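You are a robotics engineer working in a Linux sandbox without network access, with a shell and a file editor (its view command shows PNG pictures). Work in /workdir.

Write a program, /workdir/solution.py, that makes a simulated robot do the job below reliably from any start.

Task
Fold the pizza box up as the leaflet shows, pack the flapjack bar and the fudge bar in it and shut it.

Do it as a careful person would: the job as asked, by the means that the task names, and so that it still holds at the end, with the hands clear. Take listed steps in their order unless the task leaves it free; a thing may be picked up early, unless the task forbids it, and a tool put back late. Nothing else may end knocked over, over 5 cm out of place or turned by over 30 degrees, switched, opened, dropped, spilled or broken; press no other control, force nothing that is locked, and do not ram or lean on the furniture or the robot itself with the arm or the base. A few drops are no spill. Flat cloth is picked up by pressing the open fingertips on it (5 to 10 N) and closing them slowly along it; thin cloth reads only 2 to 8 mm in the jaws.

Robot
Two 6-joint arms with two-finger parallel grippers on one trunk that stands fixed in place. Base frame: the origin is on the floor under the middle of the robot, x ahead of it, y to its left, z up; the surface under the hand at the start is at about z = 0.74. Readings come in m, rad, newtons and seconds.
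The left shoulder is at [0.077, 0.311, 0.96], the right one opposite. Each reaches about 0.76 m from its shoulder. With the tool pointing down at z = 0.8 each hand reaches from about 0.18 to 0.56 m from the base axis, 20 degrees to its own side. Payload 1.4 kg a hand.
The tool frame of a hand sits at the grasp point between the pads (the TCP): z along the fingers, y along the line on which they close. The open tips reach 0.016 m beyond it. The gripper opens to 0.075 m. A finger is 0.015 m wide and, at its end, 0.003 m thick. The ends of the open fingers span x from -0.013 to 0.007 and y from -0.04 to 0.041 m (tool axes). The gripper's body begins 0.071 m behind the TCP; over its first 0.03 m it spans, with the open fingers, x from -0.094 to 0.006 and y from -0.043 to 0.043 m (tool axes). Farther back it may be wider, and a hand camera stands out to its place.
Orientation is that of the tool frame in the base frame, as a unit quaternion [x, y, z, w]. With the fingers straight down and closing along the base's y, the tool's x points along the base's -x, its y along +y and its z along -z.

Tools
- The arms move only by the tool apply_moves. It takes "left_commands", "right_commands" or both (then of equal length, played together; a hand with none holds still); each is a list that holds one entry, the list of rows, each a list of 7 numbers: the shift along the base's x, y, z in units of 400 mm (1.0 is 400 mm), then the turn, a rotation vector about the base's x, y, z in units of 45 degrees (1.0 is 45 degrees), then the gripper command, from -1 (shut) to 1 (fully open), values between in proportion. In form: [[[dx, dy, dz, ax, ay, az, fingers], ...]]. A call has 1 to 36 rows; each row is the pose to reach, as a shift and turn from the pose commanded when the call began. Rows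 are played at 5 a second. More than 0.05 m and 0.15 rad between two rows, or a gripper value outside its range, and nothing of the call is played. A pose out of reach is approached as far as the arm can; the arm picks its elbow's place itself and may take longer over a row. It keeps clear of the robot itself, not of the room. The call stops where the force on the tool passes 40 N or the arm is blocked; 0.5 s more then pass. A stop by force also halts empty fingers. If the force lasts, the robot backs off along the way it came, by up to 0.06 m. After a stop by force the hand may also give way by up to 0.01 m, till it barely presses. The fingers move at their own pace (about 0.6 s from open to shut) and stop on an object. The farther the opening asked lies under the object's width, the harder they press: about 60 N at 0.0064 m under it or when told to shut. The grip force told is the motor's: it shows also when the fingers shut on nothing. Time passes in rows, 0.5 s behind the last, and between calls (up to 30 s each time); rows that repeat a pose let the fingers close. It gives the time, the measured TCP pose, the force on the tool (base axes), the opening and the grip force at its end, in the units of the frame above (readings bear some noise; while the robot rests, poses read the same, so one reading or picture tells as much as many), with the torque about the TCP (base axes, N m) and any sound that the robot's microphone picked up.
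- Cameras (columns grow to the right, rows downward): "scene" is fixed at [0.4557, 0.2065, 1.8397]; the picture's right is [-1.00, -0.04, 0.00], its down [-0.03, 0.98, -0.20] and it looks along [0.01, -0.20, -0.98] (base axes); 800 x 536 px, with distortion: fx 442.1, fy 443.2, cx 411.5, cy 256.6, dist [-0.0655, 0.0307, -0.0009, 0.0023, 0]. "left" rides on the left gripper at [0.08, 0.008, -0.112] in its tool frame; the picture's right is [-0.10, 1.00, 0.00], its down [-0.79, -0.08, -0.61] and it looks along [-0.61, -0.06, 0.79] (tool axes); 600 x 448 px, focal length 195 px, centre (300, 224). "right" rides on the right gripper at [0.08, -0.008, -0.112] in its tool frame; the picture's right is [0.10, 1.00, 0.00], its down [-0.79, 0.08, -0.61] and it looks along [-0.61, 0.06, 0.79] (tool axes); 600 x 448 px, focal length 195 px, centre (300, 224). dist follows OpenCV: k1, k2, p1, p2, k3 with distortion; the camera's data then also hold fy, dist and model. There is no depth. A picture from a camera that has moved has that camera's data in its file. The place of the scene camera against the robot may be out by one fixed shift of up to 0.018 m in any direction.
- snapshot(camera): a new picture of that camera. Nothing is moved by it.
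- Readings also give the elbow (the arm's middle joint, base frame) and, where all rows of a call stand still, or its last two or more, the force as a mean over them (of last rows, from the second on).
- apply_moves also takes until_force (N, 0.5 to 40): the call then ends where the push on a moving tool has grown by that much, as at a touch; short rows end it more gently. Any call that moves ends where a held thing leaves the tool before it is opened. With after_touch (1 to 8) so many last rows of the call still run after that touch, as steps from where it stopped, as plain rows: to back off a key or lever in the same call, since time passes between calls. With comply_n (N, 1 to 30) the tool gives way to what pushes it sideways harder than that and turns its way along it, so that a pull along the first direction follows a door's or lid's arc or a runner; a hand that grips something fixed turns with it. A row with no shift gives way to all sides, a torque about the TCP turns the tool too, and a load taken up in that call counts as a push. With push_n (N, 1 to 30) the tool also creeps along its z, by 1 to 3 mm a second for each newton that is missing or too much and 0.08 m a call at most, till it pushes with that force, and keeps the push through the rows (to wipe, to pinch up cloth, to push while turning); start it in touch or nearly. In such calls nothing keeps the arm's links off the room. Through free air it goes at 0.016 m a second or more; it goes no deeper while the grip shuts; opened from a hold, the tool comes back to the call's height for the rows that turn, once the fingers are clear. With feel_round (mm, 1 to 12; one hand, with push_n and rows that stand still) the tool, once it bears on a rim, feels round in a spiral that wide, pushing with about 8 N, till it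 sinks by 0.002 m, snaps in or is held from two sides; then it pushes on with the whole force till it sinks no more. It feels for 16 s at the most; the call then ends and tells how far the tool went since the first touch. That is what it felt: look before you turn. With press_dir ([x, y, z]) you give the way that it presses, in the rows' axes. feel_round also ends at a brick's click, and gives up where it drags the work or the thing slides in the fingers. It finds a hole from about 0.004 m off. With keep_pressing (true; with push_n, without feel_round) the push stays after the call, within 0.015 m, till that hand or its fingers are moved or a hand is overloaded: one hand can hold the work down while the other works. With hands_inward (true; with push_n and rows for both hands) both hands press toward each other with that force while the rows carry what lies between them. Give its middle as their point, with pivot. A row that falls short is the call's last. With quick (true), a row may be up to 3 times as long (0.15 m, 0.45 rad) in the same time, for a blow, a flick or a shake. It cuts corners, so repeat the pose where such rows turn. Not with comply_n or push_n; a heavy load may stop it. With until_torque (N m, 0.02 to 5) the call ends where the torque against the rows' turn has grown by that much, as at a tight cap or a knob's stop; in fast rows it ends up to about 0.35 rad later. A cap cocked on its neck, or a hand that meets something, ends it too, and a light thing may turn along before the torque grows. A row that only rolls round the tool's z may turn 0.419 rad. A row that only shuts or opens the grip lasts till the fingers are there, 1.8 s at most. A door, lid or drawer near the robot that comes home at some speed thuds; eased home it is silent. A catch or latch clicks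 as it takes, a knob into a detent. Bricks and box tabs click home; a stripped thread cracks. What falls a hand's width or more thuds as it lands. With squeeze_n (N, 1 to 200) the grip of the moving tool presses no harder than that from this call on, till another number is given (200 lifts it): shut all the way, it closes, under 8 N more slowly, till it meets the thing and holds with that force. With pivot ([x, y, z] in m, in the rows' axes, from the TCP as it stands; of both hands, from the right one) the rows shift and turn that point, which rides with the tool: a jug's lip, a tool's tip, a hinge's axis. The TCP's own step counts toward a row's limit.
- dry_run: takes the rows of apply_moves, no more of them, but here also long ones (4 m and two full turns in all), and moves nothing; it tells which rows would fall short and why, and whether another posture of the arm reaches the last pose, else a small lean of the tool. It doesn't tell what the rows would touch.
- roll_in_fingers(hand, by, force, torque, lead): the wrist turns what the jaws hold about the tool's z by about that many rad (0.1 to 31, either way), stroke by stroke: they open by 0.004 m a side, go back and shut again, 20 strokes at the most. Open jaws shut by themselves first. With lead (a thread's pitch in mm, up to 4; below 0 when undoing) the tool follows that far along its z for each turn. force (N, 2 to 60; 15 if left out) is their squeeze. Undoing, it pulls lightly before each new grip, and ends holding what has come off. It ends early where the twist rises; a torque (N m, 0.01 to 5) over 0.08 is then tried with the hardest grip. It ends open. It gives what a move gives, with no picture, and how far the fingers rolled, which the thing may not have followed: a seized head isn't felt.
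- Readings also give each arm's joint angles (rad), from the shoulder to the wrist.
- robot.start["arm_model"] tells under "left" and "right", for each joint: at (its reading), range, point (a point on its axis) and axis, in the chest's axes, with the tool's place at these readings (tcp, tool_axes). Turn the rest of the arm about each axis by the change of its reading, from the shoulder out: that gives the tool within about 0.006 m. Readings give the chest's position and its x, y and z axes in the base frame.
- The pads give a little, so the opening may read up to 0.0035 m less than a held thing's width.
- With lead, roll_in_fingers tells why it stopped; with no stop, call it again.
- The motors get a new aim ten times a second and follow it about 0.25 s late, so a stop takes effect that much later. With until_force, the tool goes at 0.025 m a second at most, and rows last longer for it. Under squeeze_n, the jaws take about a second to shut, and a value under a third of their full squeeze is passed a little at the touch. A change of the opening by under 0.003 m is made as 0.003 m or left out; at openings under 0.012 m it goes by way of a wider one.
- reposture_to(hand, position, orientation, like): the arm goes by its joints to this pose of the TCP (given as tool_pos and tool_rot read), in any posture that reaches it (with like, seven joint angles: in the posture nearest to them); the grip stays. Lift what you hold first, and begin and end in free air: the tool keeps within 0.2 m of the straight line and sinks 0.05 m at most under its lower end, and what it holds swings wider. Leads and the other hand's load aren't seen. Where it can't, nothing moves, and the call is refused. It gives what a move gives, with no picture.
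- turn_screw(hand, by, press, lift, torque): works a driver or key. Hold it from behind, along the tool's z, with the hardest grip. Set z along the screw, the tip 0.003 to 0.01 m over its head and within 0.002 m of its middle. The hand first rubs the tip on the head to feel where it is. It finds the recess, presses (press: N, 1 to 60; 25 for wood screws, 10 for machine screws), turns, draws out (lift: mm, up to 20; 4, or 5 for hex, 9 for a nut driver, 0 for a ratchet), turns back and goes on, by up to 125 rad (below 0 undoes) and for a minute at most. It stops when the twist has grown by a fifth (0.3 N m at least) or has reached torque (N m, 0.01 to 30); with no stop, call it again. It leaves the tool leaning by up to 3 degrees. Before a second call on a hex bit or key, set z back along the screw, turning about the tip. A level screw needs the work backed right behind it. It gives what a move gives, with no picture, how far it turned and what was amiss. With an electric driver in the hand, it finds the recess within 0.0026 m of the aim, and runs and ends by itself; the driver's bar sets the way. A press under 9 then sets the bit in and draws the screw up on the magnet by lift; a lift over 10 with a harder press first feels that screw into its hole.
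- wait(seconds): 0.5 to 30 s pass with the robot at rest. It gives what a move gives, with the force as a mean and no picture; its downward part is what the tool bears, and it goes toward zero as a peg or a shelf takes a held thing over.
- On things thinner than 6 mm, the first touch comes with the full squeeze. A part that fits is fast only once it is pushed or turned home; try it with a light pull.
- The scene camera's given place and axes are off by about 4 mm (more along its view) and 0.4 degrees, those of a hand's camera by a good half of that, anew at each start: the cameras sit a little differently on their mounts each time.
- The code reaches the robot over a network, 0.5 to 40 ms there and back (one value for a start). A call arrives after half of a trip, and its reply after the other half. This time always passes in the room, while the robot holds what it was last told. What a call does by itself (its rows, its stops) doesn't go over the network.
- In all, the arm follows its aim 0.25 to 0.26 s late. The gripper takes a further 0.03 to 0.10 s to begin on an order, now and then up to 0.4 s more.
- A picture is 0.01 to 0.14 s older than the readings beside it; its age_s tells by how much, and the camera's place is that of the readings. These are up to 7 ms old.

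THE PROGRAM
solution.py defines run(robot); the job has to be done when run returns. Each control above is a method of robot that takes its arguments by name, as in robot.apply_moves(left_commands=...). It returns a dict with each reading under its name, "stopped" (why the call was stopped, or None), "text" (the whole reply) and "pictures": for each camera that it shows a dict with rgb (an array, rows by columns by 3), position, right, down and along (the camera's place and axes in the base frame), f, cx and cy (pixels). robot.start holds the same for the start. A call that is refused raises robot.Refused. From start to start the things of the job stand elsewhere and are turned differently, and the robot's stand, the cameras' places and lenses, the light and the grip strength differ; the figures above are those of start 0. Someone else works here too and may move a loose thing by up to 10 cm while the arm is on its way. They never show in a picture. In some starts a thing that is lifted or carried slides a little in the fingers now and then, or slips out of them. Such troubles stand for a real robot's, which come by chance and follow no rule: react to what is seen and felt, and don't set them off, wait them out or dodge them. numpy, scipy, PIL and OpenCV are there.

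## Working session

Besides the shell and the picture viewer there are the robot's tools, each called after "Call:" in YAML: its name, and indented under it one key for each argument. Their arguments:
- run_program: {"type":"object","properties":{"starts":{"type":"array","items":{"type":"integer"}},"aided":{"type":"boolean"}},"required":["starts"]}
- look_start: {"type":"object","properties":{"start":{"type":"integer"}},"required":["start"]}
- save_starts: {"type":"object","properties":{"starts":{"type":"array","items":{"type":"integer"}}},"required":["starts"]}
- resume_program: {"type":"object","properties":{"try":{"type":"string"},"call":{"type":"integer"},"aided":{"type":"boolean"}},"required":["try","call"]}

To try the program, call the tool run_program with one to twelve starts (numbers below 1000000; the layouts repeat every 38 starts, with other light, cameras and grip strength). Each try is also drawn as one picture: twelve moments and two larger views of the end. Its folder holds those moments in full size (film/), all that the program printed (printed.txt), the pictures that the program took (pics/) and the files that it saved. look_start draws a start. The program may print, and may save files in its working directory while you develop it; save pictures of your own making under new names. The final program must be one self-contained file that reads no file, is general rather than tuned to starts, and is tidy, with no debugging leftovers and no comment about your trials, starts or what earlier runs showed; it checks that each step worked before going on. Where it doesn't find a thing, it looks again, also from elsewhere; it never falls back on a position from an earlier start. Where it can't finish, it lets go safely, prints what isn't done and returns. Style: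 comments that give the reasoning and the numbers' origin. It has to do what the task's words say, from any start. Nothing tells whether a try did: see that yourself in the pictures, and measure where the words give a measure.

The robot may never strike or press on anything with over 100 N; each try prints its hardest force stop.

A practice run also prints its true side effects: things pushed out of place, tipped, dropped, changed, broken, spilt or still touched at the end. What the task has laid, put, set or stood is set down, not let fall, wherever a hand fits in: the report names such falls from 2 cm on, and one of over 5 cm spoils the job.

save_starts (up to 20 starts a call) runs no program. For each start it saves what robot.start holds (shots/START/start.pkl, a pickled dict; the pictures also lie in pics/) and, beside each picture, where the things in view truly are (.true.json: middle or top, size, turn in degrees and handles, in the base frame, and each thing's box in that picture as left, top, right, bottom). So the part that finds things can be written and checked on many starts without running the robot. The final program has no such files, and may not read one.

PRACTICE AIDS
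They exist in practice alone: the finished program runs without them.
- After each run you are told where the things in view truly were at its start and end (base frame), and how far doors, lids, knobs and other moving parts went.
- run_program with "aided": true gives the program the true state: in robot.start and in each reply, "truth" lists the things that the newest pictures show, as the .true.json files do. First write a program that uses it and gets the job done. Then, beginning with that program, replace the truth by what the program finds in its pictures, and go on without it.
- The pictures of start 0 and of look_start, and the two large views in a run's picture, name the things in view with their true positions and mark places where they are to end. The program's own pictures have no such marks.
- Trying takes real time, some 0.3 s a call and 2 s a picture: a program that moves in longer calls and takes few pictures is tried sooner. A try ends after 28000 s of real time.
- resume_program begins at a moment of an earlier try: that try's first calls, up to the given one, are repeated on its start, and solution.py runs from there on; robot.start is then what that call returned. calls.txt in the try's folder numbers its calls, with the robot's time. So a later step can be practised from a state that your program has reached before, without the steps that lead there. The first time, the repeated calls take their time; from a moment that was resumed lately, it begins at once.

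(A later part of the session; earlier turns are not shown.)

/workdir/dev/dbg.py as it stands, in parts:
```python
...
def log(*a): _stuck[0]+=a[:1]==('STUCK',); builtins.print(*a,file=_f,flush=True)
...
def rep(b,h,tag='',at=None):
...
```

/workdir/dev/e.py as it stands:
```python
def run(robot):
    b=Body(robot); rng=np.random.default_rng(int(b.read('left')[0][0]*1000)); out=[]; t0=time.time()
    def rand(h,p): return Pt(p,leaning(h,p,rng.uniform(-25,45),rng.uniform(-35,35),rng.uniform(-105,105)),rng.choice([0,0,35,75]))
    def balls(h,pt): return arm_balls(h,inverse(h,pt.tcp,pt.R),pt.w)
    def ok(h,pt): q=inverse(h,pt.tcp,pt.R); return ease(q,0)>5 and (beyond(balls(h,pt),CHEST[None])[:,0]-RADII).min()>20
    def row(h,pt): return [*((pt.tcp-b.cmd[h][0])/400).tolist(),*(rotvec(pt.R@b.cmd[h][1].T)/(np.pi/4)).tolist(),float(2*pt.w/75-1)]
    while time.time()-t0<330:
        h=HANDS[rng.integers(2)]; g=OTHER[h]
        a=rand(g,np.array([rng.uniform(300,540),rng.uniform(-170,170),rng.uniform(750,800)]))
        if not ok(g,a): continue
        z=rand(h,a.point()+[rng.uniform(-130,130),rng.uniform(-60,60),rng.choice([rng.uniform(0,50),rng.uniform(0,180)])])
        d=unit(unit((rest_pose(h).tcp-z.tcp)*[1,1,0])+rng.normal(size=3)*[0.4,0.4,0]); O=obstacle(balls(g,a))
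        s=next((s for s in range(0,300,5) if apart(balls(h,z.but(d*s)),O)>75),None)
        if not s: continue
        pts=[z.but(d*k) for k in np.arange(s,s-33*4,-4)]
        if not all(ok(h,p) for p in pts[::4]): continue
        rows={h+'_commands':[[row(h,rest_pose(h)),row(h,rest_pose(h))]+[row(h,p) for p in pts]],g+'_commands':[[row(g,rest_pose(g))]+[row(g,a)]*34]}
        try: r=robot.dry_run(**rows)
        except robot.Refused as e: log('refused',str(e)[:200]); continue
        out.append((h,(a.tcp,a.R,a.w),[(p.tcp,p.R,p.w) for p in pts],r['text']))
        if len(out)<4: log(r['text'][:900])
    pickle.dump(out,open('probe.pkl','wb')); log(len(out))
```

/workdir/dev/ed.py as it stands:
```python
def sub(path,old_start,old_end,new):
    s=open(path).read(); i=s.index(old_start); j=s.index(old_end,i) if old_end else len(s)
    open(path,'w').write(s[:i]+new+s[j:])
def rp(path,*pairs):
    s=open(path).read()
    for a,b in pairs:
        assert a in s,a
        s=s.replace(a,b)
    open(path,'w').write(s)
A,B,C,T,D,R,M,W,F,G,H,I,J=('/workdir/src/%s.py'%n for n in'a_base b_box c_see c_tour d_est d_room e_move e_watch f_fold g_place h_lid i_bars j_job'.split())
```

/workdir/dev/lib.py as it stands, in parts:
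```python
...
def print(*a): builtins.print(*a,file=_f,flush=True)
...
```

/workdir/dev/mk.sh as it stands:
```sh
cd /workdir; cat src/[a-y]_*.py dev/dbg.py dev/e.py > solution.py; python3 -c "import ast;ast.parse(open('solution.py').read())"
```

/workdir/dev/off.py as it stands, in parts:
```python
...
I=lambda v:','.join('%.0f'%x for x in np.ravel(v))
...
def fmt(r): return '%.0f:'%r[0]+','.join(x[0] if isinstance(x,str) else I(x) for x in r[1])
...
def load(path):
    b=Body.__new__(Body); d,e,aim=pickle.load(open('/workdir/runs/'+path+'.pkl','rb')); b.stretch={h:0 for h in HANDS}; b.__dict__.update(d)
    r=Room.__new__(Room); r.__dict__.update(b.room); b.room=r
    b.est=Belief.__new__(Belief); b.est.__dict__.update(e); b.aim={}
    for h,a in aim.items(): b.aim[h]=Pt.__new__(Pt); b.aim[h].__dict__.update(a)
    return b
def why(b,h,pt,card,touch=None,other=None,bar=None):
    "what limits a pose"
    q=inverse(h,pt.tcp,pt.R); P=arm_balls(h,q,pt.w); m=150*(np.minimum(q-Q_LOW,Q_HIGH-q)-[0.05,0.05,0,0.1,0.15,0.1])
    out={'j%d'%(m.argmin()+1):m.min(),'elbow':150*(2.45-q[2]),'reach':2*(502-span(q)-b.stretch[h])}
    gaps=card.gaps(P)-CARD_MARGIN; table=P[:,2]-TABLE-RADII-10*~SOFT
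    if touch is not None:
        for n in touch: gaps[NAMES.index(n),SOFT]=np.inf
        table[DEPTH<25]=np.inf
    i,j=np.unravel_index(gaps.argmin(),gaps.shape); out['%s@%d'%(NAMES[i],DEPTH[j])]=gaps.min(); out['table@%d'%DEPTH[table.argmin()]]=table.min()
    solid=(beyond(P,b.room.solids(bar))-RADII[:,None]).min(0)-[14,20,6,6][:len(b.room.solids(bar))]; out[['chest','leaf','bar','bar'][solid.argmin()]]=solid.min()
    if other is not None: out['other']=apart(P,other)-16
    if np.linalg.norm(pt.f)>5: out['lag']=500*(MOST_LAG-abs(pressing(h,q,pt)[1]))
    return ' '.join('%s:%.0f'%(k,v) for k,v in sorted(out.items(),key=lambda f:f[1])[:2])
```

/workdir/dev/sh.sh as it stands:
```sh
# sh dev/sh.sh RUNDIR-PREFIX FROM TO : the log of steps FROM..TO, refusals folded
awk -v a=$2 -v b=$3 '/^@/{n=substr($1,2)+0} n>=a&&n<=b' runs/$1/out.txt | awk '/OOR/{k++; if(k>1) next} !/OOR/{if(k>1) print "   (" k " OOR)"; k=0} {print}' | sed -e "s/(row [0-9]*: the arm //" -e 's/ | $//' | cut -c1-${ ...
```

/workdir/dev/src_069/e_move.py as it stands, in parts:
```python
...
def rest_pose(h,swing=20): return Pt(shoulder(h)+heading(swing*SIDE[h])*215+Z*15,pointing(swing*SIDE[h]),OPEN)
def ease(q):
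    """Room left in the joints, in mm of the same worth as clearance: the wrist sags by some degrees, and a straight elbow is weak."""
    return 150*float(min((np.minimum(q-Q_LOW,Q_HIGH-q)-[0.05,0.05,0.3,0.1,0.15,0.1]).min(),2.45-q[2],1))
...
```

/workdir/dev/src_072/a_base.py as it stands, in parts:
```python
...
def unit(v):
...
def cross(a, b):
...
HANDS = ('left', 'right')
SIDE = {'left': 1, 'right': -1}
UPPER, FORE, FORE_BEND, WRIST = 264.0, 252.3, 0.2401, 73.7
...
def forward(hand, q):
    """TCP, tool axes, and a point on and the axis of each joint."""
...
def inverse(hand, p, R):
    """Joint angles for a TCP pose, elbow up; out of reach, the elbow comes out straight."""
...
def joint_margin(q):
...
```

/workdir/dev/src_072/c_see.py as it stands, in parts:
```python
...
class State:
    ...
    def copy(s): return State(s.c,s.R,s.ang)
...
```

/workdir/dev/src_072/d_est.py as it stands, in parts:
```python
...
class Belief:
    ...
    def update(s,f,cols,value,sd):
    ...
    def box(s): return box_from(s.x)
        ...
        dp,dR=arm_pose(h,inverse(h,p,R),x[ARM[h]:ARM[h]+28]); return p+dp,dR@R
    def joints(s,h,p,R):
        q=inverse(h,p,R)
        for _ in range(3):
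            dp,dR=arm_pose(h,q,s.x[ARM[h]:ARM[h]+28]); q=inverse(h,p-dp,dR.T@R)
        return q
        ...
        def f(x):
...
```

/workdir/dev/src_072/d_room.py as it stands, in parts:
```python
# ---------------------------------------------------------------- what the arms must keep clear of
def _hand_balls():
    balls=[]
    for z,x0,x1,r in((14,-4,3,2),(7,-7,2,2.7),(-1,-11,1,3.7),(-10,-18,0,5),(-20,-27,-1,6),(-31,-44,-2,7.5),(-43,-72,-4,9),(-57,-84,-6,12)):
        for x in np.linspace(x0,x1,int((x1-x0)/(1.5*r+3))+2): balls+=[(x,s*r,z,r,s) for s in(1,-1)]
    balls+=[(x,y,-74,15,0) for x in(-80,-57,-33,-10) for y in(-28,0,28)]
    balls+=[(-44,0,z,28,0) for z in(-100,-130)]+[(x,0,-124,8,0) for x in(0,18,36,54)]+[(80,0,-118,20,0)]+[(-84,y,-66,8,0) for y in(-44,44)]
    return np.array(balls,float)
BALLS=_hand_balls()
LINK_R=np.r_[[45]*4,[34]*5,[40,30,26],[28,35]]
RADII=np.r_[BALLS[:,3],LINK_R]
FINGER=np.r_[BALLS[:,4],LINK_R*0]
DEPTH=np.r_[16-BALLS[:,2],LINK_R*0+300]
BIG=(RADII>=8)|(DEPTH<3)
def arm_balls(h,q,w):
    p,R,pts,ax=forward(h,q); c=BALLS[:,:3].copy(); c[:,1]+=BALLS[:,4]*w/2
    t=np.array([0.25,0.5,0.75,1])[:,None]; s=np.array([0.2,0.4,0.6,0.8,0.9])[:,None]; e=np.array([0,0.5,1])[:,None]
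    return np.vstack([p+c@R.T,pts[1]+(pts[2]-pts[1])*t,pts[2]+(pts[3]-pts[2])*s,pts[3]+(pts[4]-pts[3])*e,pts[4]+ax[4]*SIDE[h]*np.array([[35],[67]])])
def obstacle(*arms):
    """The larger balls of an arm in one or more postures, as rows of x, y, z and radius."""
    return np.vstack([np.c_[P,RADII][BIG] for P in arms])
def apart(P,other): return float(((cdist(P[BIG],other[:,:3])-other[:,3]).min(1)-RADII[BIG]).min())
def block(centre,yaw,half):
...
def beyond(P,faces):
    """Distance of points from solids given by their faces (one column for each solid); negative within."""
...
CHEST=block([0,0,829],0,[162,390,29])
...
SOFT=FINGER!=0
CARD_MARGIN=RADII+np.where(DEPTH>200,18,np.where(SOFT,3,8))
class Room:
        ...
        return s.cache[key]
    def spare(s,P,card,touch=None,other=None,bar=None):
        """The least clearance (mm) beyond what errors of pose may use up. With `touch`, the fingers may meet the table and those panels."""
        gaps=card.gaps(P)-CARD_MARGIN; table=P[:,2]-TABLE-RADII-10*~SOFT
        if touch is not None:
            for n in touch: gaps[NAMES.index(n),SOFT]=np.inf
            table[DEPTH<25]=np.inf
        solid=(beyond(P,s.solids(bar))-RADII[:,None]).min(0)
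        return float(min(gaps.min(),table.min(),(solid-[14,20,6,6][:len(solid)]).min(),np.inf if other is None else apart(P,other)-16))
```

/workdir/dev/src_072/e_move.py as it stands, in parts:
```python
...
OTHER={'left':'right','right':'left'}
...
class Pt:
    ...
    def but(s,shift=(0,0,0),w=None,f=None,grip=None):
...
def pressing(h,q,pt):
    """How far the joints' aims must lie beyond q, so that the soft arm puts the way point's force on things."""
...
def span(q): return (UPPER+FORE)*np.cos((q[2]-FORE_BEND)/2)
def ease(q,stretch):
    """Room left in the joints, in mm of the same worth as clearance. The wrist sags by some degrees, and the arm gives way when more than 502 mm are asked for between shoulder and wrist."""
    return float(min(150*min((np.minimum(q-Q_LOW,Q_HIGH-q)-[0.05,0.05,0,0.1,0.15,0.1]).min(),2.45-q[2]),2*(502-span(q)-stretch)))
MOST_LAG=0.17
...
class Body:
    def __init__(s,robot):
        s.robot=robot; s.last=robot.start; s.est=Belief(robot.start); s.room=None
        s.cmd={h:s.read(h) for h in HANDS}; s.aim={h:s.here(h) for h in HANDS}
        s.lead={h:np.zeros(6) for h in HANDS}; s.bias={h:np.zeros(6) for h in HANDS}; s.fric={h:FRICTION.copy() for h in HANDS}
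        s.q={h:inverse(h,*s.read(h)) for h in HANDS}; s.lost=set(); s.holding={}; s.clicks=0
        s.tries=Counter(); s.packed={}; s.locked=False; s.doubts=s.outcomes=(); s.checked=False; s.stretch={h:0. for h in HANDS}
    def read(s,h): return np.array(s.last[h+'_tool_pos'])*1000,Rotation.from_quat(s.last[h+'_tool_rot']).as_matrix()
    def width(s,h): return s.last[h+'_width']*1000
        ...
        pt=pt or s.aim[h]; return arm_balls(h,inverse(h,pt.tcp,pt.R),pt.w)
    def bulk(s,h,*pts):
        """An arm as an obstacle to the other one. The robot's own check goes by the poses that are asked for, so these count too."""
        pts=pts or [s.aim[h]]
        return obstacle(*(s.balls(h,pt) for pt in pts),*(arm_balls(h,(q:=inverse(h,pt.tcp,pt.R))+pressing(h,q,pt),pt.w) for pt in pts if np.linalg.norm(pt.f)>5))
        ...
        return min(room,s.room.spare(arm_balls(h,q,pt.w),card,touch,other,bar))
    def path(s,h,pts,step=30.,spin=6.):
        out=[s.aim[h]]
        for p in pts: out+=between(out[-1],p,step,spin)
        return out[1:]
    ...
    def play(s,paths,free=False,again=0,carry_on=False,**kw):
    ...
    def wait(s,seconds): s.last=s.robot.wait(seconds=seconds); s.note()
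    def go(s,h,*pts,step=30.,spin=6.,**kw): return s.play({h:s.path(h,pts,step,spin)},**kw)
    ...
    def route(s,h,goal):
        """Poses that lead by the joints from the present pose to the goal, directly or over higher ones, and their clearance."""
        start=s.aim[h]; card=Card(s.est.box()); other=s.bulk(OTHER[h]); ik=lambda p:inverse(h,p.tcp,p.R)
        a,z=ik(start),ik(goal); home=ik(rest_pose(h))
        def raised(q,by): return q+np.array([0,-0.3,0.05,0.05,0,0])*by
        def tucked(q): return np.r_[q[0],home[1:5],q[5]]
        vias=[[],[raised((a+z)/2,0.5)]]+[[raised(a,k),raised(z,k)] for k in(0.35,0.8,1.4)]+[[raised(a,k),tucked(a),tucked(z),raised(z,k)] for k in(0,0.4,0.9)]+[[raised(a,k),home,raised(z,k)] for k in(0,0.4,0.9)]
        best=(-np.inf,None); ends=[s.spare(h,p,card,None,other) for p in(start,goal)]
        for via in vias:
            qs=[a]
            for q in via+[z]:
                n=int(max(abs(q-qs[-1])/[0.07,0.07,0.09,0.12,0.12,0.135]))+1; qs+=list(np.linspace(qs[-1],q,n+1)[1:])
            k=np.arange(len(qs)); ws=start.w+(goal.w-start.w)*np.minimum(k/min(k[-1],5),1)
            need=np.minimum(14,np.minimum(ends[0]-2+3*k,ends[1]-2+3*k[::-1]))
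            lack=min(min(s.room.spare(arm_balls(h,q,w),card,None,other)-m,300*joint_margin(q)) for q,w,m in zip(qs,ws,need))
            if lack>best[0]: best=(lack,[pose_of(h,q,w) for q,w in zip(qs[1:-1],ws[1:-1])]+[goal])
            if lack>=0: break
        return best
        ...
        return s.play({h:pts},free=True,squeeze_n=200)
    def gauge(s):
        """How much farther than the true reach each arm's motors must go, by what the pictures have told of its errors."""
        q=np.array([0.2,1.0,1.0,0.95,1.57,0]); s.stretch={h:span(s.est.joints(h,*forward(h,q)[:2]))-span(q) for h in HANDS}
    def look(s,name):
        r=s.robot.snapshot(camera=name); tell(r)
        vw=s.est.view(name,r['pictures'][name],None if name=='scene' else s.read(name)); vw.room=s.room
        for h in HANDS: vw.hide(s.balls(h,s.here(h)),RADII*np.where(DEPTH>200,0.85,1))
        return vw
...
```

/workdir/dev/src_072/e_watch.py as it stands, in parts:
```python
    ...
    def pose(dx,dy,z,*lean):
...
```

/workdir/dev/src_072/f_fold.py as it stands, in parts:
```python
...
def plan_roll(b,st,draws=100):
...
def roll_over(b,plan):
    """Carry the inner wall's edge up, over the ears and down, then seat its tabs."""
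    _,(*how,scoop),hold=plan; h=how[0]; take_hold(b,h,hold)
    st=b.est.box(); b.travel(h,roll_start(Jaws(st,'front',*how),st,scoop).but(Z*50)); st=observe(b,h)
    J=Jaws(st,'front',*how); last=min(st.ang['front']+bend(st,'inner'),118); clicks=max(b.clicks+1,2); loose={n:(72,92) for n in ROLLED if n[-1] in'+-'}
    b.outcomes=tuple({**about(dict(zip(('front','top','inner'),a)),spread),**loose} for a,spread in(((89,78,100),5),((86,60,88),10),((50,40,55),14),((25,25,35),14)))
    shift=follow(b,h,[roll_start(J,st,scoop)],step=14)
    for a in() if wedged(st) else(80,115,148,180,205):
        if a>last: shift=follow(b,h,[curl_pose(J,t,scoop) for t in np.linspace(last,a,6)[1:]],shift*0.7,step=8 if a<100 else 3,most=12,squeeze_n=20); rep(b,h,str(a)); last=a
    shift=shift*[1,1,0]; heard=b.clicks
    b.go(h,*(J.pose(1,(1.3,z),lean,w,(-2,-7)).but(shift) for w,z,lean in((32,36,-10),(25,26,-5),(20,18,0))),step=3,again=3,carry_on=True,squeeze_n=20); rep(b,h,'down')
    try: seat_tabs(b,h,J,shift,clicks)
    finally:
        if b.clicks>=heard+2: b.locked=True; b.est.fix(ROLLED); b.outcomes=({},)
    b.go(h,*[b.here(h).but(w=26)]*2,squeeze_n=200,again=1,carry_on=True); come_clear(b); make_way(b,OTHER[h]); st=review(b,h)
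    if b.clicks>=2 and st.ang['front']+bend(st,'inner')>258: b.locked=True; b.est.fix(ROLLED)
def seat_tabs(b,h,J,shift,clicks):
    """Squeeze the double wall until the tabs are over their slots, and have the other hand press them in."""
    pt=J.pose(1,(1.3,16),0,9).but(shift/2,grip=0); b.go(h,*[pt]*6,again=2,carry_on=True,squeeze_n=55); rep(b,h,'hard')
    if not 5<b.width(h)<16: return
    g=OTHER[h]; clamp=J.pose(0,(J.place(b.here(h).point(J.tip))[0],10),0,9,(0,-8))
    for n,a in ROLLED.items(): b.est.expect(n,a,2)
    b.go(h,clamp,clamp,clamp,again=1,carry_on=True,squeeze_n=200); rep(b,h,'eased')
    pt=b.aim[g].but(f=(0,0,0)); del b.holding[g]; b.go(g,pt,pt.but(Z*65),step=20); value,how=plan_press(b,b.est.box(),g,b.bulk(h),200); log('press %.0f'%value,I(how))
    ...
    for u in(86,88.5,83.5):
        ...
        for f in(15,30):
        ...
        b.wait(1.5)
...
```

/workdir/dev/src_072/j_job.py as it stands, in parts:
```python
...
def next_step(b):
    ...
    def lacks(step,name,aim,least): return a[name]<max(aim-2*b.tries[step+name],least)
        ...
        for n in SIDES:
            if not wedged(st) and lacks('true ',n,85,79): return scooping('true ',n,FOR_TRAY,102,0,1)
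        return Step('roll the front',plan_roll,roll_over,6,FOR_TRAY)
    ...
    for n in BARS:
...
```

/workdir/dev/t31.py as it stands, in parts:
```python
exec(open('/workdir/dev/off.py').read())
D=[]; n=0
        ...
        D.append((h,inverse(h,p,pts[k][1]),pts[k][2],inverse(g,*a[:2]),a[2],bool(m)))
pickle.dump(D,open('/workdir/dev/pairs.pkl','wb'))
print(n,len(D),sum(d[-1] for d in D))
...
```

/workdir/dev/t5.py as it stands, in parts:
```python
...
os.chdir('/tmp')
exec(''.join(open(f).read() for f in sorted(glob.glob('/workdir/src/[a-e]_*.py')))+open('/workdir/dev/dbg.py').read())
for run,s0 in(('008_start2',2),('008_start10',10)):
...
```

```bash
cd /workdir; cat > dev/t32.py <<'EOF'
exec(open('/workdir/dev/off.py').read())
D=pickle.load(open('/workdir/dev/pairs.pkl','rb')); mode=sys.argv[1]
def links(h,q):
    p,R,pts,ax=forward(h,q); side=ax[1]; out=[]
    for a,b in((1,2),(2,3),(3,4)):
        z=unit(pts[b]-pts[a]); out.append((np.array([cross(side,z),side,z]).T,pts[b]))
    x0=-SIDE[h]*ax[4]; out.append((np.array([x0,cross(R[:,2],x0),R[:,2]]).T,pts[4])); out.append((R,p)); return out
S=[(0,0,0,z,45,0) for z in(0,-66)]+[(1,0,0,z,34,0) for z in(-200,-150,-100,-60,-25)]+[(1,0,y,0,34,0) for y in(-15,15)]+[(2,0,0,-37,30,0)]+[(2,x,y,0,28,0) for x,y in((0,0),(-35,0),(-67,-10),(-67,10),(-80,0))]+[(3,0,0,20,28,0)]
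S+=[(4,-44,0,z,28,0) for z in(-100,-130)]+[(4,x,y,-74,16,0) for x in(-80,-45,-10) for y in(-34,34)]+[(4,-84,y,-66,8,0) for y in(-44,44)]+[(4,80,0,-118,20,0),(4,45,0,-124,10,0)]
S+=[(4,x,s*r,z,r,s) for s in(1,-1) for x,z,r in((0,14,4),(-10,-15,7),(-20,-43,10),(-70,-50,12),(-8,-60,12))]
S=np.array(S,float); K=len(S); li=S[:,0].astype(int); N=len(D); hit=np.array([d[-1] for d in D])
Rs=np.zeros((2,N,5,3,3)); ts=np.zeros((2,N,5,3)); W=np.zeros((2,N))
for n,(h,q,w,q2,w2,_) in enumerate(D):
    for a,(hh,qq,ww) in enumerate(((h,q,w),(OTHER[h],q2,w2))):
        for l,(R,t) in enumerate(links(hh,qq)): Rs[a,n,l]=R; ts[a,n,l]=t
        W[a,n]=ww if mode=='cmd' else 75
x=S[:,1:5].copy(); x[:,3]+=3; x0=x.copy()
def gaps(x,T=0):
    c=np.repeat(np.repeat(x[None,None,:,:3],2,0),N,1); c[...,1]+=S[:,5]*W[:,:,None]/2
    P=np.einsum('ankij,ankj->anki',Rs[:,:,li],c)+ts[:,:,li]; d=P[0][:,:,None]-P[1][:,None]; L=np.linalg.norm(d,axis=-1); G=L-x[:,3][:,None]-x[:,3]
    m=G.min((1,2))
    if not T: return m
    w=np.exp(-(G-m[:,None,None])/T); w/=w.sum((1,2),keepdims=True); u=d/L[...,None]*w[...,None]
    J=np.zeros((N,K,4)); J[...,:3]=np.einsum('nkij,nki->nkj',Rs[0][:,li],u.sum(2))-np.einsum('nkij,nki->nkj',Rs[1][:,li],u.sum(1)); J[...,3]=-w.sum(2)-w.sum(1)
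    return m,J.reshape(N,-1)
for it in range(60):
    m,J=gaps(x,max(4-it*0.1,0.5)); act=hit|(m<0); w=act/(1+(m/max(15-it*0.3,5))**2)**0.5
    A=J.T@(J*w[:,None])+np.eye(K*4)*(0.03+2); x+=np.linalg.solve(A,-J.T@(w*m)-0.03*(x-x0).ravel()).reshape(K,4)
m=gaps(x); print(mode,np.percentile(m[hit],[0,1,5,25,50,75,90,95,99,100]).round(),(m[~hit]<-5).mean())
use=abs(gaps(x,0.5)[1].reshape(N,K,4)[hit][...,3]).sum(0)
if len(sys.argv)>2:
    for s,v,u in zip(S,x,use): print(int(s[0]),I(v),int(s[5]),'n%.0f'%u,end=' | ')
EOF
export OMP_NUM_THREADS=1; python3 dev/t32.py cmd 1 > /tmp/a.txt & python3 dev/t32.py open 1 > /tmp/b.txt; wait; cat /tmp/a.txt; echo; cat /tmp/b.txt
```

```text
cmd [-31.  -8.  -5.  -2.   0.   2.   5.   7.  11.  23.] 0.008571428571428572
0 -9,-1,3,62 0 n7 | 0 -3,0,-73,40 0 n9 | 1 -55,0,-233,86 0 n51 | 1 -18,2,-137,28 0 n10 | 1 -21,-0,-94,32 0 n29 | 1 -4,0,-44,38 0 n49 | 1 -9,0,-19,44 0 n74 | 1 -1,-7,3,43 0 n98 | 1 -3,14,9,36 0 n108 | 2 -3,-0,-55,46 0 n270 | 2 -3,-1,-2,30 0 n70 | 2 -52,-0,7,29 0 n165 | 2 -70,-1,-20,31 0 n617 | 2 -75,-4,13,26 0 n630 | 2 -83,17,8,15 0 n362 | 3 3,1,16,29 0 n73 | 4 -43,-1,-98,1 0 n0 | 4 -49,0,-147,26 0 n46 | 4 -100,-20,-86,1 0 n35 | 4 -96,23,-85,3 0 n45 | 4 -44,-42,-83,1 0 n6 | 4 -49,53,-78,4 0 n18 | 4 -2,-61,-49,8 0 n83 | 4 5,62,-45,5 0 n70 | 4 -88,-58,-54,9 0 n264 | 4 -85,56,-53,10 0 n284 | 4 92,-1,-120,8 0 n117 | 4 51,-2,-123,3 0 n18 | 4 -4,6,19,3 1 n33 | 4 -21,60,24,-11 1 n33 | 4 -36,34,-45,0 1 n20 | 4 -98,1,-62,1 1 n55 | 4 5,29,-80,-1 1 n15 | 4 -17,-32,20,2 -1 n41 | 4 9,-12,-4,4 -1 n15 | 4 -6,-2,-51,5 -1 n9 | 4 -73,-25,-36,-1 -1 n21 | 4 -0,-31,-67,3 -1 n12 | 
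open [-11.  -6.  -5.  -2.   0.   2.   4.   5.   9.  17.] 0.007857142857142858
0 -11,-0,5,64 0 n8 | 0 -11,-0,-69,43 0 n9 | 1 -56,-0,-232,86 0 n52 | 1 -23,1,-148,30 0 n5 | 1 -21,1,-107,31 0 n25 | 1 -14,-1,-57,37 0 n45 | 1 -8,0,-14,46 0 n89 | 1 -3,-14,10,36 0 n81 | 1 1,0,1,49 0 n157 | 2 -2,-0,-53,46 0 n229 | 2 -5,-1,-4,31 0 n56 | 2 -48,-1,4,29 0 n113 | 2 -69,-0,-20,32 0 n557 | 2 -85,-20,5,12 0 n294 | 2 -72,1,9,29 0 n777 | 3 1,1,16,30 0 n125 | 4 -47,1,-100,3 0 n6 | 4 -53,4,-150,22 0 n14 | 4 -92,-25,-93,2 0 n36 | 4 -96,18,-77,5 0 n87 | 4 -46,-33,-91,3 0 n6 | 4 -41,28,-64,-1 0 n1 | 4 6,-41,-75,3 0 n14 | 4 -5,38,-81,3 0 n12 | 4 -91,-57,-54,7 0 n215 | 4 -88,56,-56,9 0 n252 | 4 92,-1,-122,8 0 n119 | 4 53,-2,-120,5 0 n24 | 4 -6,1,18,4 1 n41 | 4 5,5,-5,5 1 n37 | 4 -37,22,-32,2 1 n39 | 4 -65,20,-39,3 1 n45 | 4 4,24,-52,5 1 n57 | 4 -6,2,25,5 -1 n47 | 4 9,-10,-18,4 -1 n32 | 4 -33,-29,-47,4 -1 n53 | 4 -72,-28,-54,4 -1 n67 | 4 2,-26,-57,3 -1 n38 | 
```

```bash
cd /workdir; python3 - <<'EOF'
s=open('dev/e.py').read()
s=s.replace("    while time.time()-t0<330:","    b.play({h:b.path(h,[b.aim[h].but(w=0)]) for h in HANDS}); b.wait(2); log(b.width('left'),b.width('right'))\n    while time.time()-t0<150:").replace("rng.choice([0,0,35,75])","0")
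open('dev/e.py','w').write(s)
EOF
sh dev/mk.sh
```

```text
(no output)
```

Call:
run_program:
  starts: [26]
  aided: true

```text
start 26: the program ran to its end; ended at 50 s after 793 calls; force stops 0; side effects: none; picture: runs/074_start26/film.png
truly, at the start (base frame, m): pizza box middle [0.404, -0.175, 0.741], turned 175.0 degrees; flapjack bar middle [0.431, 0.183, 0.748], turned 121.0 degrees; pizza box inside top [0.404, -0.176, 0.743], turned 175.0 degrees; fudge bar middle [0.575, 0.191, 0.748], turned 79.0 degrees; pizza box right side middle [0.292, -0.164, 0.741], turned to -0.0 degrees (shut 90.0, open 0.0); pizza box right front ear middle [0.303, -0.047, 0.741], turned to -0.0 degrees (shut 90.0, open 0.0); pizza box right back ear middle [0.281, -0.281, 0.741], turned to 0.0 degrees (shut 90.0, open 0.0); pizza box front wall middle [0.416, -0.057, 0.741], turned to -0.0 degrees (shut 90.0, open 0.0); pizza box wall top middle [0.419, -0.027, 0.741], turned to -0.0 degrees (shut 90.0, open 0.0); pizza box back wall middle [0.393, -0.292, 0.741], turned to -0.0 degrees (shut 90.0, open 0.0); pizza box inner wall middle [0.421, 0.002, 0.741], turned to -0.0 degrees (shut 90.0, open 0.0); pizza box left side middle [0.517, -0.185, 0.741], turned to 0.0 degrees (shut 90.0, open 0.0); pizza box left front ear middle [0.528, -0.068, 0.741], turned to -0.0 degrees (shut 90.0, open 0.0); pizza box right lid wing middle [0.28, -0.399, 0.741], turned to 0.0 degrees (shut 90.0, open 0.0); pizza box left back ear middle [0.506, -0.302, 0.741], turned to 0.0 degrees (shut 90.0, open 0.0); pizza box lid middle [0.382, -0.405, 0.741], turned to 0.0 degrees (shut 90.0, open 0.0)
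truly, at the end (base frame, m): pizza box middle [0.404, -0.175, 0.741], turned 175.0 degrees; flapjack bar middle [0.431, 0.183, 0.748], turned 121.0 degrees; pizza box inside top [0.404, -0.176, 0.743], turned 175.0 degrees; fudge bar middle [0.575, 0.191, 0.748], turned 79.0 degrees; pizza box right side middle [0.292, -0.164, 0.741], turned to -0.0 degrees (shut 90.0, open 0.0); pizza box right front ear middle [0.303, -0.047, 0.741], turned to -0.0 degrees (shut 90.0, open 0.0); pizza box right back ear middle [0.281, -0.281, 0.741], turned to 0.0 degrees (shut 90.0, open 0.0); pizza box front wall middle [0.416, -0.057, 0.741], turned to -0.0 degrees (shut 90.0, open 0.0); pizza box wall top middle [0.419, -0.027, 0.741], turned to -0.0 degrees (shut 90.0, open 0.0); pizza box back wall middle [0.393, -0.292, 0.741], turned to -0.0 degrees (shut 90.0, open 0.0); pizza box inner wall middle [0.421, 0.002, 0.741], turned to -0.0 degrees (shut 90.0, open 0.0); pizza box left side middle [0.517, -0.185, 0.741], turned to 0.0 degrees (shut 90.0, open 0.0); pizza box left front ear middle [0.528, -0.068, 0.741], turned to -0.0 degrees (shut 90.0, open 0.0); pizza box right lid wing middle [0.28, -0.399, 0.741], turned to 0.0 degrees (shut 90.0, open 0.0); pizza box left back ear middle [0.506, -0.302, 0.741], turned to 0.0 degrees (shut 90.0, open 0.0); pizza box lid middle [0.382, -0.405, 0.741], turned to 0.0 degrees (shut 90.0, open 0.0)
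truly, parts that move: pizza box right side turns from 90 (shut) to 0 (open) degrees: -0 at the start, -0 to -0 on the way, -0 at the end; pizza box right front ear turns from 90 (shut) to 0 (open) degrees: -0 at the start, -0 to -0 on the way, -0 at the end; pizza box right back ear turns from 90 (shut) to 0 (open) degrees: 0 at the start, 0 to 0 on the way, 0 at the end; pizza box front wall turns from 90 (shut) to 0 (open) degrees: -0 at the start, -0 to -0 on the way, -0 at the end; pizza box wall top turns from 90 (shut) to 0 (open) degrees: -0 at the start, -0 to -0 on the way, -0 at the end; pizza box back wall turns from 90 (shut) to 0 (open) degrees: -0 at the start, -0 to -0 on the way, -0 at the end; pizza box inner wall turns from 90 (shut) to 0 (open) degrees: -0 at the start, -0 to -0 on the way, -0 at the end; pizza box left side turns from 90 (shut) to 0 (open) degrees: 0 at the start, 0 to 0 on the way, 0 at the end
```

```bash
cd /workdir; head -1 runs/074_start26/out.txt; sed -e 's/073_/074_/; s/pairs.pkl/pairs2.pkl/' dev/t31.py > dev/t31b.py; python3 dev/t31b.py | head -2
python3 - <<'EOF'
s=open('/workdir/dev/t32.py').read()
s=s.replace("D=pickle.load(open('/workdir/dev/pairs.pkl','rb')); mode=sys.argv[1]","D=pickle.load(open('/workdir/dev/pairs.pkl','rb')); n1=len(D); D+=pickle.load(open('/workdir/dev/pairs2.pkl','rb')); mode=sys.argv[1]")
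s=s.replace("W[a,n]=ww if mode=='cmd' else 75","W[a,n]=0 if mode=='real' and n>=n1 else 75").replace("use=abs(","print('shut',np.percentile(m[n1:][hit[n1:]],[0,1,5,25,50,75,90,95,99,100]).round())\nuse=abs(")
open('/workdir/dev/t32.py','w').write(s)
EOF
export OMP_NUM_THREADS=1; python3 dev/t32.py real > /tmp/a.txt & python3 dev/t32.py open > /tmp/b.txt; wait; cat /tmp/a.txt /tmp/b.txt
```

```text
0.0 0.0
791 791 452
[-27.5 -21.2 -15.7  -3.9   2.    8.5  13.   15.   30.3  40.3]
real [-16.  -7.  -5.  -2.   0.   2.   4.   5.   9.  18.] 0.005175388154111558
shut [-10.  -7.  -4.  -2.   0.   2.   4.   6.   8.  13.]
open [-29. -18.  -6.  -2.   0.   3.   5.   6.  10.  23.] 0.01667625071880391
shut [-29. -24. -18.  -4.  -1.   1.   3.   5.   9.  11.]
```

```bash
cd /workdir; sed -i 's/for x,z,r in((0,14,4),(-10,-15,7),(-20,-43,10),(-70,-50,12),(-8,-60,12))/for x,z,r in((0,14,4),(-10,-15,7),(-30,-35,9),(-65,-45,10),(-86,-57,12),(-6,-57,12))/' dev/t32.py; python3 dev/t32.py real 1
```

```text
real [-10.  -7.  -5.  -2.   0.   2.   4.   5.   9.  23.] 0.006900517538815411
shut [-10.  -7.  -5.  -2.  -0.   2.   4.   5.   8.  12.]
0 -12,1,6,64 0 n10 | 0 -12,-1,-70,43 0 n10 | 1 -55,0,-229,85 0 n71 | 1 -16,2,-129,27 0 n16 | 1 -26,-0,-91,33 0 n34 | 1 -4,-0,-45,38 0 n63 | 1 -12,-0,-21,42 0 n62 | 1 -2,-10,7,39 0 n99 | 1 2,1,3,49 0 n211 | 2 -4,-0,-54,46 0 n332 | 2 -9,-1,-0,30 0 n64 | 2 -44,-1,7,28 0 n104 | 2 -70,-0,-3,33 0 n607 | 2 -69,-1,-21,31 0 n486 | 2 -72,-0,10,30 0 n1000 | 3 2,0,17,29 0 n129 | 4 -45,1,-101,3 0 n4 | 4 -52,-6,-145,20 0 n20 | 4 -99,-18,-71,3 0 n79 | 4 -96,22,-75,4 0 n77 | 4 -49,-47,-78,4 0 n26 | 4 -52,47,-77,3 0 n24 | 4 6,-40,-76,2 0 n22 | 4 -2,34,-77,6 0 n35 | 4 -81,-44,-75,2 0 n30 | 4 -79,44,-79,4 0 n43 | 4 92,-1,-119,8 0 n146 | 4 47,-2,-123,2 0 n25 | 4 -5,2,20,4 1 n45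 | 4 5,12,-19,4 1 n35 | 4 -41,23,-33,3 1 n52 | 4 -71,20,-43,3 1 n43 | 4 -89,19,-55,8 1 n264 | 4 5,26,-55,3 1 n49 | 4 -4,0,24,4 -1 n33 | 4 7,-9,-17,5 -1 n37 | 4 -43,-12,-19,1 -1 n38 | 4 -68,-28,-54,5 -1 n66 | 4 -92,-21,-54,5 -1 n219 | 4 -3,-27,-57,5 -1 n57 | 
```

```bash
cd /workdir; grep -n '^@\|^#' runs/072_start9/out.txt | grep -B1 'roll' | head; sh dev/sh.sh 072_start9 15 23 150 | grep -v '^  v[0-9]*[lr]  [0-9./]*  $'
```

```text
239:@21 852.9
240:#roll the front 6:l,1,45,-25,-37 hold -18,1,0,20,-2,-52 t853 cpu161
--
262:@23 943.0
263:#roll the front 6:l,1,43,-12,-33 hold -41,-1,0,17,-3,-46 t943 cpu182
@15 668.9
#true side+ 14:l,-1,49,0,-10 hold -52,-41,0,3,17,43 t669 cpu132
  v64r  0.93/154  ERR fear-:81~3
    hold r -54,-39,3 e -1,0,1 F 2,-3,20 w0/41
  v65l  0.73/107  ERR fear-:80~2
    at102 l 54,85,40 e 5,5,0 F 4,8,1 w34/1 | side+=92
    held l 54,85,40 e 5,5,1 F 1,6,1 w34/1
  v66l  0.69/108 side+=84 ERR fear-:80~2
@16 691.9
#true side- 14:r,-1,-52,-2,-6 hold -10,35,0,14,-8,-68 t692 cpu134
  v67l  0.89/118  ERR fear-:80~2
    hold l -9,40,1 e 2,3,-2 F 2,1,20 w0/40
  v68r  0.70/141  ERR fear-:80~2
    at102 r -53,-85,31 e -2,-5,-8 F 1,-7,-1 w34/1 | side-=92
    held r -54,-85,31 e 1,-6,-6 F 1,-7,-1 w34/1
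  v69r  0.90/143 side-=86 ERR fear-:80~4
  v70r  0.78/64  ERR fear-:79~9
@17 733.6
#turn fear- 14:l,13,9,89,16,0,13 hold -121,1,0,2,2,-65 t734 cpu140
    hold r -126,5,4 e -4,6,1 F 0,2,20 w0/41
    at142 l 55,-57,22 e -1,-1,3 F 5,5,0 w0/41 | side-=80 fear-=144
    held l 56,-56,17 e -3,-6,5 F 0,-3,-1 w0/41
  v75l  0.94/114 fear-=85 ERR inner:17~4
@18 769.5
#true side- 12:r,-1,-24,1,3 hold -1,51,0,13,-2,-48 t770 cpu142
    hold l 0,55,1 e 1,2,-2 F 1,0,20 w0/41
    at102 r -26,-85,34 e -2,-5,-6 F 5,-9,-1 w34/1 | side-=92
    held r -26,-84,34 e -1,-5,-5 F 2,-7,-1 w34/2
  v78r  0.90/136 side-=86 
@19 796.4
#true side+ 14:r,1,23,-8,-9 hold 117,-26,0,11,-20,11 t796 cpu145
    hold l 119,-25,0 e 3,-2,-3 F -1,-5,16 w0/41
    at102 r 23,85,41 e -1,5,1 F -4,6,0 w34/2 | side+=92
    held r 23,85,41 e -1,5,1 F -2,4,1 w34/1
  v81r  0.91/101 side+=84 
@20 821.1
roll the front only -1
  places 5 best 6
shift 402,-94,73 -> 410,-80,52 4:s,l,-1,1,-1,0 side+ 1
    grasp l 0,90,36 e -1,0,-1 F 1,1,0 w2/13
    there l 52,81,36 e 3,-1,-1 F -2,0,3 w3/13 | B410,-77,53
@21 852.9
#roll the front 6:l,1,45,-25,-37 hold -18,1,0,20,-2,-52 t853 cpu161
    hold r -23,2,3 e -4,2,0 F -4,2,23 w0/40
    80 l 155,43,42 e 1,-2,-3 F 3,0,0 w0/37 | front=15 top=13 inner=47
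    115 l 120,43,71 e -2,-2,3 F 5,-4,0 w18/0 | front=51 inner=49
    148 l 82,44,76 e -1,-1,2 F 3,-6,2 w60/0 | front=80 side+=81 fear+=87 fear-=88
    180 l 67,44,62 e 7,-1,1 F 2,1,7 w57/1 | front=91 top=19 inner=70 fear+=92 fear-=93
    205 l 56,42,46 e -3,-3,1 F 0,0,6 w36/7 | top=17 inner=99 fear-=91
    down l 85,42,36 e -8,-9,17 F 3,5,16 w29/14 | top=21 inner=111 side+=83
    hard l 90,41,37 e -3,-7,20 F 1,7,9 w18/38 | top=33 inner=117 side+=85 fear+=90
  v86l  0.89/163 front=51 top=13 inner=64 side+=84 fear+=82 fear-=85 B399,-85,54 ERR top:35~6 inner:50~5
  v87l  0.86/94  ERR top:33~5 inner:48~5
  v88l  0.83/100  ERR top:31~5 inner:48~5
@22 909.5
roll the front only -0
  places 8 best 7
shift 401,-83,54 -> 410,-125,52 4:s,r,1,-6,-14,0 side+ 1
  v89r  0.92/130  ERR top:32~5 inner:49~5
    grasp r -7,91,36 e -1,0,-1 F 0,-1,1 w3/12
    there r -33,60,36 e -1,1,-2 F 2,0,2 w3/12 | B406,-125,52
  v90r  0.92/143  ERR top:31~5 inner:48~5
@23 943.0
#roll the front 6:l,1,43,-12,-33 hold -41,-1,0,17,-3,-46 t943 cpu182
  v91r  0.86/238  ERR top:31~5 inner:48~5
    hold r -47,2,4 e -6,4,1 F -3,2,24 w0/39
  v92l  0.89/130  ERR top:31~4 inner:48~5
    148 l 81,45,69 e -3,2,-6 F 2,-6,0 w60/0 | front=74 top=15 inner=76 side+=81 fear+=86 fear-=87
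    180 l 69,47,58 e 8,4,-2 F 1,3,4 w57/0 | front=82 top=18 inner=86 fear+=95
    205 l 58,45,40 e -2,2,-5 F 2,3,5 w37/1 | front=87 top=23 inner=104 side+=85 fear+=89 fear-=89
    down l 88,46,26 e -2,6,6 F 3,6,10 w24/13 | front=90 top=34 inner=118
    hard l 95,45,27 e 3,3,10 F -2,-2,2 w8/39 | top=56 inner=123 side+=87 side-=87
    eased l 90,44,15 e 0,1,4 F -3,-1,7 w8/52
press -1 86,-68,52,18,28,-53
  v93r  0.91/79 top=58 inner=121 TILT1 ERR top:82~2 inner:97~2
    15 r 83,-67,56 e -2,0,2 F -3,2,18 w1/0 | TILT1
    30 r 79,-65,49 e -6,3,-6 F -4,3,29 w1/0 | TILT1
    loose l 87,47,6 e 0,3,-6 F -1,-2,3 w14/1 | top=71 inner=104 TILT1
   !!  ['heard: click, click']
    15 r 84,-68,54 e -5,1,0 F -4,3,17 w1/0 | top=82 inner=99
    30 r 81,-65,47 e -8,4,-7 F -4,3,29 w1/0 | TILT1
  v94l  0.85/170 inner=97 side+=89 side-=89 
```

```bash
cd /workdir; python3 - <<'EOF'
exec(open('/workdir/dev/ed.py').read())
sub(R,"def _hand_balls","def obstacle",'''def _hand_balls():
    balls=[]
    for z,x0,x1,r in((14,-4,3,2),(7,-7,2,2.7),(-1,-11,1,3.7),(-10,-18,0,5),(-20,-27,-1,6),(-31,-44,-2,7.5),(-43,-72,-4,9),(-57,-84,-6,12)):
        for x in np.linspace(x0,x1,int((x1-x0)/(1.5*r+3))+2): balls+=[(x,s*r,z,r,s) for s in(1,-1)]
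    balls+=[(x,s*19,-55,8,s) for x in(-89,-1) for s in(1,-1)]+[(x,y,-74,15,0) for x in(-80,-57,-33,-10) for y in(-28,0,28)]
    balls+=[(-44,0,z,29,0) for z in(-105,-128,-150)]+[(x,0,-124,8,0) for x in(0,18,36,54)]+[(80,0,-118,20,0)]
    return np.array(balls,float)
BALLS=_hand_balls()
# link (upper arm, forearm, wrist), offset across it, offset along it from its far joint, radius
LINKS=np.array([(0,-10,-198,45),(0,-10,-132,45),(0,-10,-66,45),(0,-12,5,62),(1,-58,-240,55),(1,-47,-190,40),(1,-35,-145,33),(1,-24,-100,33),(1,-12,-55,37),(1,0,-3,48),
                (2,-4,-54,46),(2,-8,0,31),(2,-44,7,28),(2,-70,-19,32),(2,-72,9,31)])
LINK_R=LINKS[:,3]
RADII=np.r_[BALLS[:,3],LINK_R]
FINGER=np.r_[BALLS[:,4],LINK_R*0]
DEPTH=np.r_[16-BALLS[:,2],LINK_R*0+300]
BIG=(RADII>=7.5)|(DEPTH<3)
def arm_balls(h,q,w):
    p,R,pts,ax=forward(h,q); c=BALLS[:,:3].copy(); c[:,1]+=BALLS[:,4]*w/2
    along=np.diff(pts[1:5],axis=0)/[[UPPER],[FORE],[WRIST]]; x,y,_=ax[1]; across=along@[[0,0,-y],[0,0,x],[y,-x,0]]; k=LINKS[:,0]
    return np.vstack([p+c@R.T,pts[2+k]+across[k]*LINKS[:,1:2]+along[k]*LINKS[:,2:3]])
''')
rp(R,("np.where(DEPTH>200,18,","np.where(DEPTH>200,14,"),("def spare(s,P,card,touch=None,other=None,bar=None):","def spare(s,P,card,touch=None,bar=None):"),
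 (",np.inf if other is None else apart(P,other)-16))","))"))
sub(M,"    def bulk(","    def path(",'''    def asked(s,h,q,pt=None):
        """The joint angles that the motors are told so that the arm truly gets to q, and presses as the way point wants."""
        return q+s.offset[h]+(pressing(h,q,pt) if pt and pt.f.any() else 0)
    def bulk(s,h,*pts):
        """An arm as an obstacle to the other one. The robot's own check goes by the poses that are asked for, so these count too."""
        return obstacle(*(arm_balls(h,q,pt.w) for pt in pts or [s.aim[h]] for true in[inverse(h,pt.tcp,pt.R)] for q in(true,s.asked(h,true,pt))))
    def clearance(s,h,q,w,asked,card,touch=None,other=None,bar=None):
        P,A=arm_balls(h,q,w),arm_balls(h,asked,w); room=min(s.room.spare(P,card,touch,bar),(beyond(A,CHEST[None])[:,0]-RADII).min()-4)
        return room if other is None else min(room,apart(P,other)-8,apart(A,other)-11)
    def spare(s,h,pt,card,touch=None,other=None,bar=None):
        q=inverse(h,pt.tcp,pt.R); room=ease(q,s.stretch[h])
        if room<-15: return room-max(0,np.linalg.norm(forward(h,q)[0]-pt.tcp))
        asked=s.asked(h,q,pt)
        return min(room,500*(MOST_LAG-abs((asked-q-s.offset[h])[1])),s.clearance(h,q,pt.w,asked,card,touch,other,bar))
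''')
rp(M,("s.room.spare(arm_balls(h,q,w),card,None,other)-m","s.clearance(h,q,w,s.asked(h,q),card,None,other)-m"),
 ("s.stretch={h:0. for h in HANDS}","s.gauge()"),
 ("""s.stretch={h:span(s.est.joints(h,*forward(h,q)[:2]))-span(q) for h in HANDS}""","""s.offset={h:s.est.joints(h,*forward(h,q)[:2])-q for h in HANDS}; s.stretch={h:span(q+s.offset[h])-span(q) for h in HANDS}"""))
rp(F,("""    b.go(h,*(J.pose(1,(1.3,z),lean,w,(-2,-7)).but(shift) for w,z,lean in((32,36,-10),(25,26,-5),(20,18,0))),step=3,again=3,carry_on=True,squeeze_n=20); rep(b,h,'down')
""","""    for down in(12,18,24):
        wedge=[J.pose(1,(1.3,z),lean,35,(-2,-down*part)).but(shift) for z,lean,part in((34,-10,0.5),(22,-5,1),(13,0,1),(13,0,1))]; shut=J.pose(1,(1.3,13),0,9,(0,-5)).but(shift/2,grip=0)
        b.go(h,*wedge,step=4,again=3,carry_on=True,squeeze_n=20); rep(b,h,'down')
        b.go(h,*[shut]*6,step=5,again=2,carry_on=True,squeeze_n=55); rep(b,h,'hard')
        if b.width(h)<13: break
"""),("""    pt=J.pose(1,(1.3,16),0,9).but(shift/2,grip=0); b.go(h,*[pt]*6,again=2,carry_on=True,squeeze_n=55); rep(b,h,'hard')
""",""),("seat_tabs(b,h,J,shift,clicks)","seat_tabs(b,h,J,clicks)"))
rp(J,("lacks('true ',n,85,79)","lacks('true ',n,84,79)"))
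rp('/workdir/dev/off.py',("b.aim[h].__dict__.update(a)\n    return b","b.aim[h].__dict__.update(a)\n    b.gauge(); return b"))
rp('/workdir/dev/dbg.py',("b.aim[h].__dict__.update(a)\n    return b","b.aim[h].__dict__.update(a)\n    b.gauge(); return b"))
EOF
cat > dev/t33.py <<'EOF'
exec(open('/workdir/dev/off.py').read())
for f,W in(('pairs',75),('pairs2',0)):
    g=[apart(arm_balls(h,q,W),obstacle(arm_balls(OTHER[h],q2,W))) for h,q,w,q2,w2,hit in pickle.load(open('/workdir/dev/%s.pkl'%f,'rb')) if hit]
    print(np.percentile(g,[0,1,5,25,50,75,90,95,99,100]).round())
b=load('072_start9/ck_21'); print(b.offset,b.stretch,BIG.sum(),len(BIG))
for ck in('072_start9/ck_21','072_start9/ck_23','072_start26/ck_20','072_start26/ck_21'):
    b=load(ck); t=time.process_time(); print(fmt(plan_roll(b,b.est.box())),time.process_time()-t)
EOF
python3 dev/t33.py
```

```text
[-35. -23. -18.  -7.  -1.   2.   5.   7.  16.  37.]
[-24. -20. -15.  -4.  -1.   2.   4.   7.  23.  33.]
{'left': array([-0. , -0. ,  0.1, -0.1, -0. ,  0. ]), 'right': array([ 0. ,  0.1, -0.2,  0.2,  0. , -0. ])} {'left': np.float64(-7.035887666505971), 'right': np.float64(16.380072849008798)} 75 101
7:l,1,45,-26,-39 1.8369417390000002
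5:l,1,35,-14,-39 1.5317898180000005
8:l,1,45,-27,-23 2.025888998
-15:r,1,40,-40,-36 1.3792782309999998
```

```bash
cd /workdir; python3 - <<'EOF'
exec(open('/workdir/dev/ed.py').read())
sub(M,"    def asked(","    def path(",'''    def bulk(s,h,*pts):
        """An arm as an obstacle to the other one. The robot's own check goes by the poses that are asked for, so these count too."""
        postures=[]
        for pt in pts or [s.aim[h]]: motor=s.est.joints(h,pt.tcp,pt.R,1); postures+=[s.balls(h,pt),arm_balls(h,motor+pressing(h,motor,pt),pt.w)]
        return obstacle(*postures)
    def spare(s,h,pt,card,touch=None,other=None,bar=None):
        q=inverse(h,pt.tcp,pt.R)
        if ease(q)<-40 or span(q)>UPPER+FORE-0.01: return min(ease(q),-28)-np.linalg.norm(forward(h,q)[0]-pt.tcp)
        motor=s.est.joints(h,pt.tcp,pt.R,1)
        if ease(motor)<-15: return ease(motor)
        lag=pressing(h,motor,pt) if pt.f.any() else np.zeros(6)
        return min(ease(motor),500*(MOST_LAG-abs(lag[1])),s.clearance(arm_balls(h,q,pt.w),arm_balls(h,motor+lag,pt.w),card,touch,other,bar))
    def clearance(s,true,asked,card,touch=None,other=None,bar=None):
        room=min(s.room.spare(true,card,touch,bar),(beyond(asked,CHEST[None])[:,0]-RADII).min()-4)
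        return room if other is None else min(room,apart(true,other)-6,apart(asked,other)-10)
''')
sub(M,"    def gauge(","    def look(","")
rp(M,("; s.gauge()",""),("def ease(q,stretch)","def ease(q)"),("502-span(q)-stretch","502-span(q)"),
("""            lack=min(min(s.clearance(h,q,w,s.asked(h,q),card,None,other)-m,300*joint_margin(q)) for q,w,m in zip(qs,ws,need))
""","""            lack=np.inf
            for q,w,m in zip(qs,ws,need):
                motor=s.est.joints(h,*forward(h,q)[:2],1); lack=min(lack,s.clearance(arm_balls(h,q,w),arm_balls(h,motor,w),card,None,other)-m,300*joint_margin(q))
                if lack<best[0]: break
"""))
rp(D,("def joints(s,h,p,R):","def joints(s,h,p,R,rounds=3):"),("for _ in range(3):\n            dp,dR=arm_pose","for _ in range(rounds):\n            dp,dR=arm_pose"))
rp(J,("b.gauge(); ",""))
rp('/workdir/dev/off.py',("b.gauge(); ",""),("b.stretch={h:0 for h in HANDS}; ",""),("q=inverse(h,pt.tcp,pt.R); P=arm_balls(h,q,pt.w); m=","q=inverse(h,pt.tcp,pt.R); P=arm_balls(h,q,pt.w); q=b.est.joints(h,pt.tcp,pt.R); m="),("-b.stretch[h]",""),("apart(P,other)-16","min(apart(P,other)-6,apart(arm_balls(h,q+pressing(h,q,pt),pt.w),other)-10)"))
rp('/workdir/dev/dbg.py',("b.gauge(); ",""))
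EOF
cat > dev/t33.py <<'EOF'
exec(open('/workdir/dev/off.py').read())
lab=np.array([('f%d'%DEPTH[i] if FINGER[i] else 'b%d,%d,%d'%tuple(BALLS[i,:3]) if i<len(BALLS) else 'L%d'%(i-len(BALLS))) for i in range(len(RADII))])[BIG]
res=[]
for f,W in(('pairs',75),('pairs2',0)):
  for h,q,w,q2,w2,hit in pickle.load(open('/workdir/dev/%s.pkl'%f,'rb')):
    if not hit: continue
    A,B=arm_balls(h,q,W)[BIG],arm_balls(OTHER[h],q2,W)[BIG]; G=cdist(A,B)-RADII[BIG][:,None]-RADII[BIG]; i,j=np.unravel_index(G.argmin(),G.shape); res.append((round(G.min()),str(lab[i]),str(lab[j])))
res.sort(); print(Counter(x for r in res if r[0]>10 for x in r[1:]).most_common(6)); print(Counter(x for r in res if r[0]<-12 for x in r[1:]).most_common(6))
for ck in('072_start9/ck_21','072_start9/ck_23','072_start26/ck_20','072_start26/ck_21'):
    b=load(ck); t=time.process_time(); print([fmt(plan_roll(b,b.est.box())) for _ in range(3)],time.process_time()-t)
EOF
python3 dev/t33.py
```

```text
[('L14', 16), ('L13', 13), ('L3', 13), ('L6', 8), ('b80,0,-118', 5), ('L5', 4)]
[('f73', 169), ('f59', 86), ('b80,0,-118', 57), ('b-80,28,-74', 41), ('b-80,-28,-74', 37), ('f47', 35)]
['7:l,1,45,-26,-39', '7:l,1,43,-25,-34', '4:l,1,45,-15,-23'] 8.009071041
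['6:l,1,30,-15,-40', '8:l,1,41,-14,-38', '6:l,1,36,-14,-39'] 7.051303568
['8:l,1,45,-30,-33', '9:l,1,45,-29,-29', '9:l,1,45,-29,-26'] 8.858897671000001
['-7:l,1,37,-0,-40', '-16:r,1,25,-40,-31', '-8:l,1,-35,-11,-36'] 8.759794058
```

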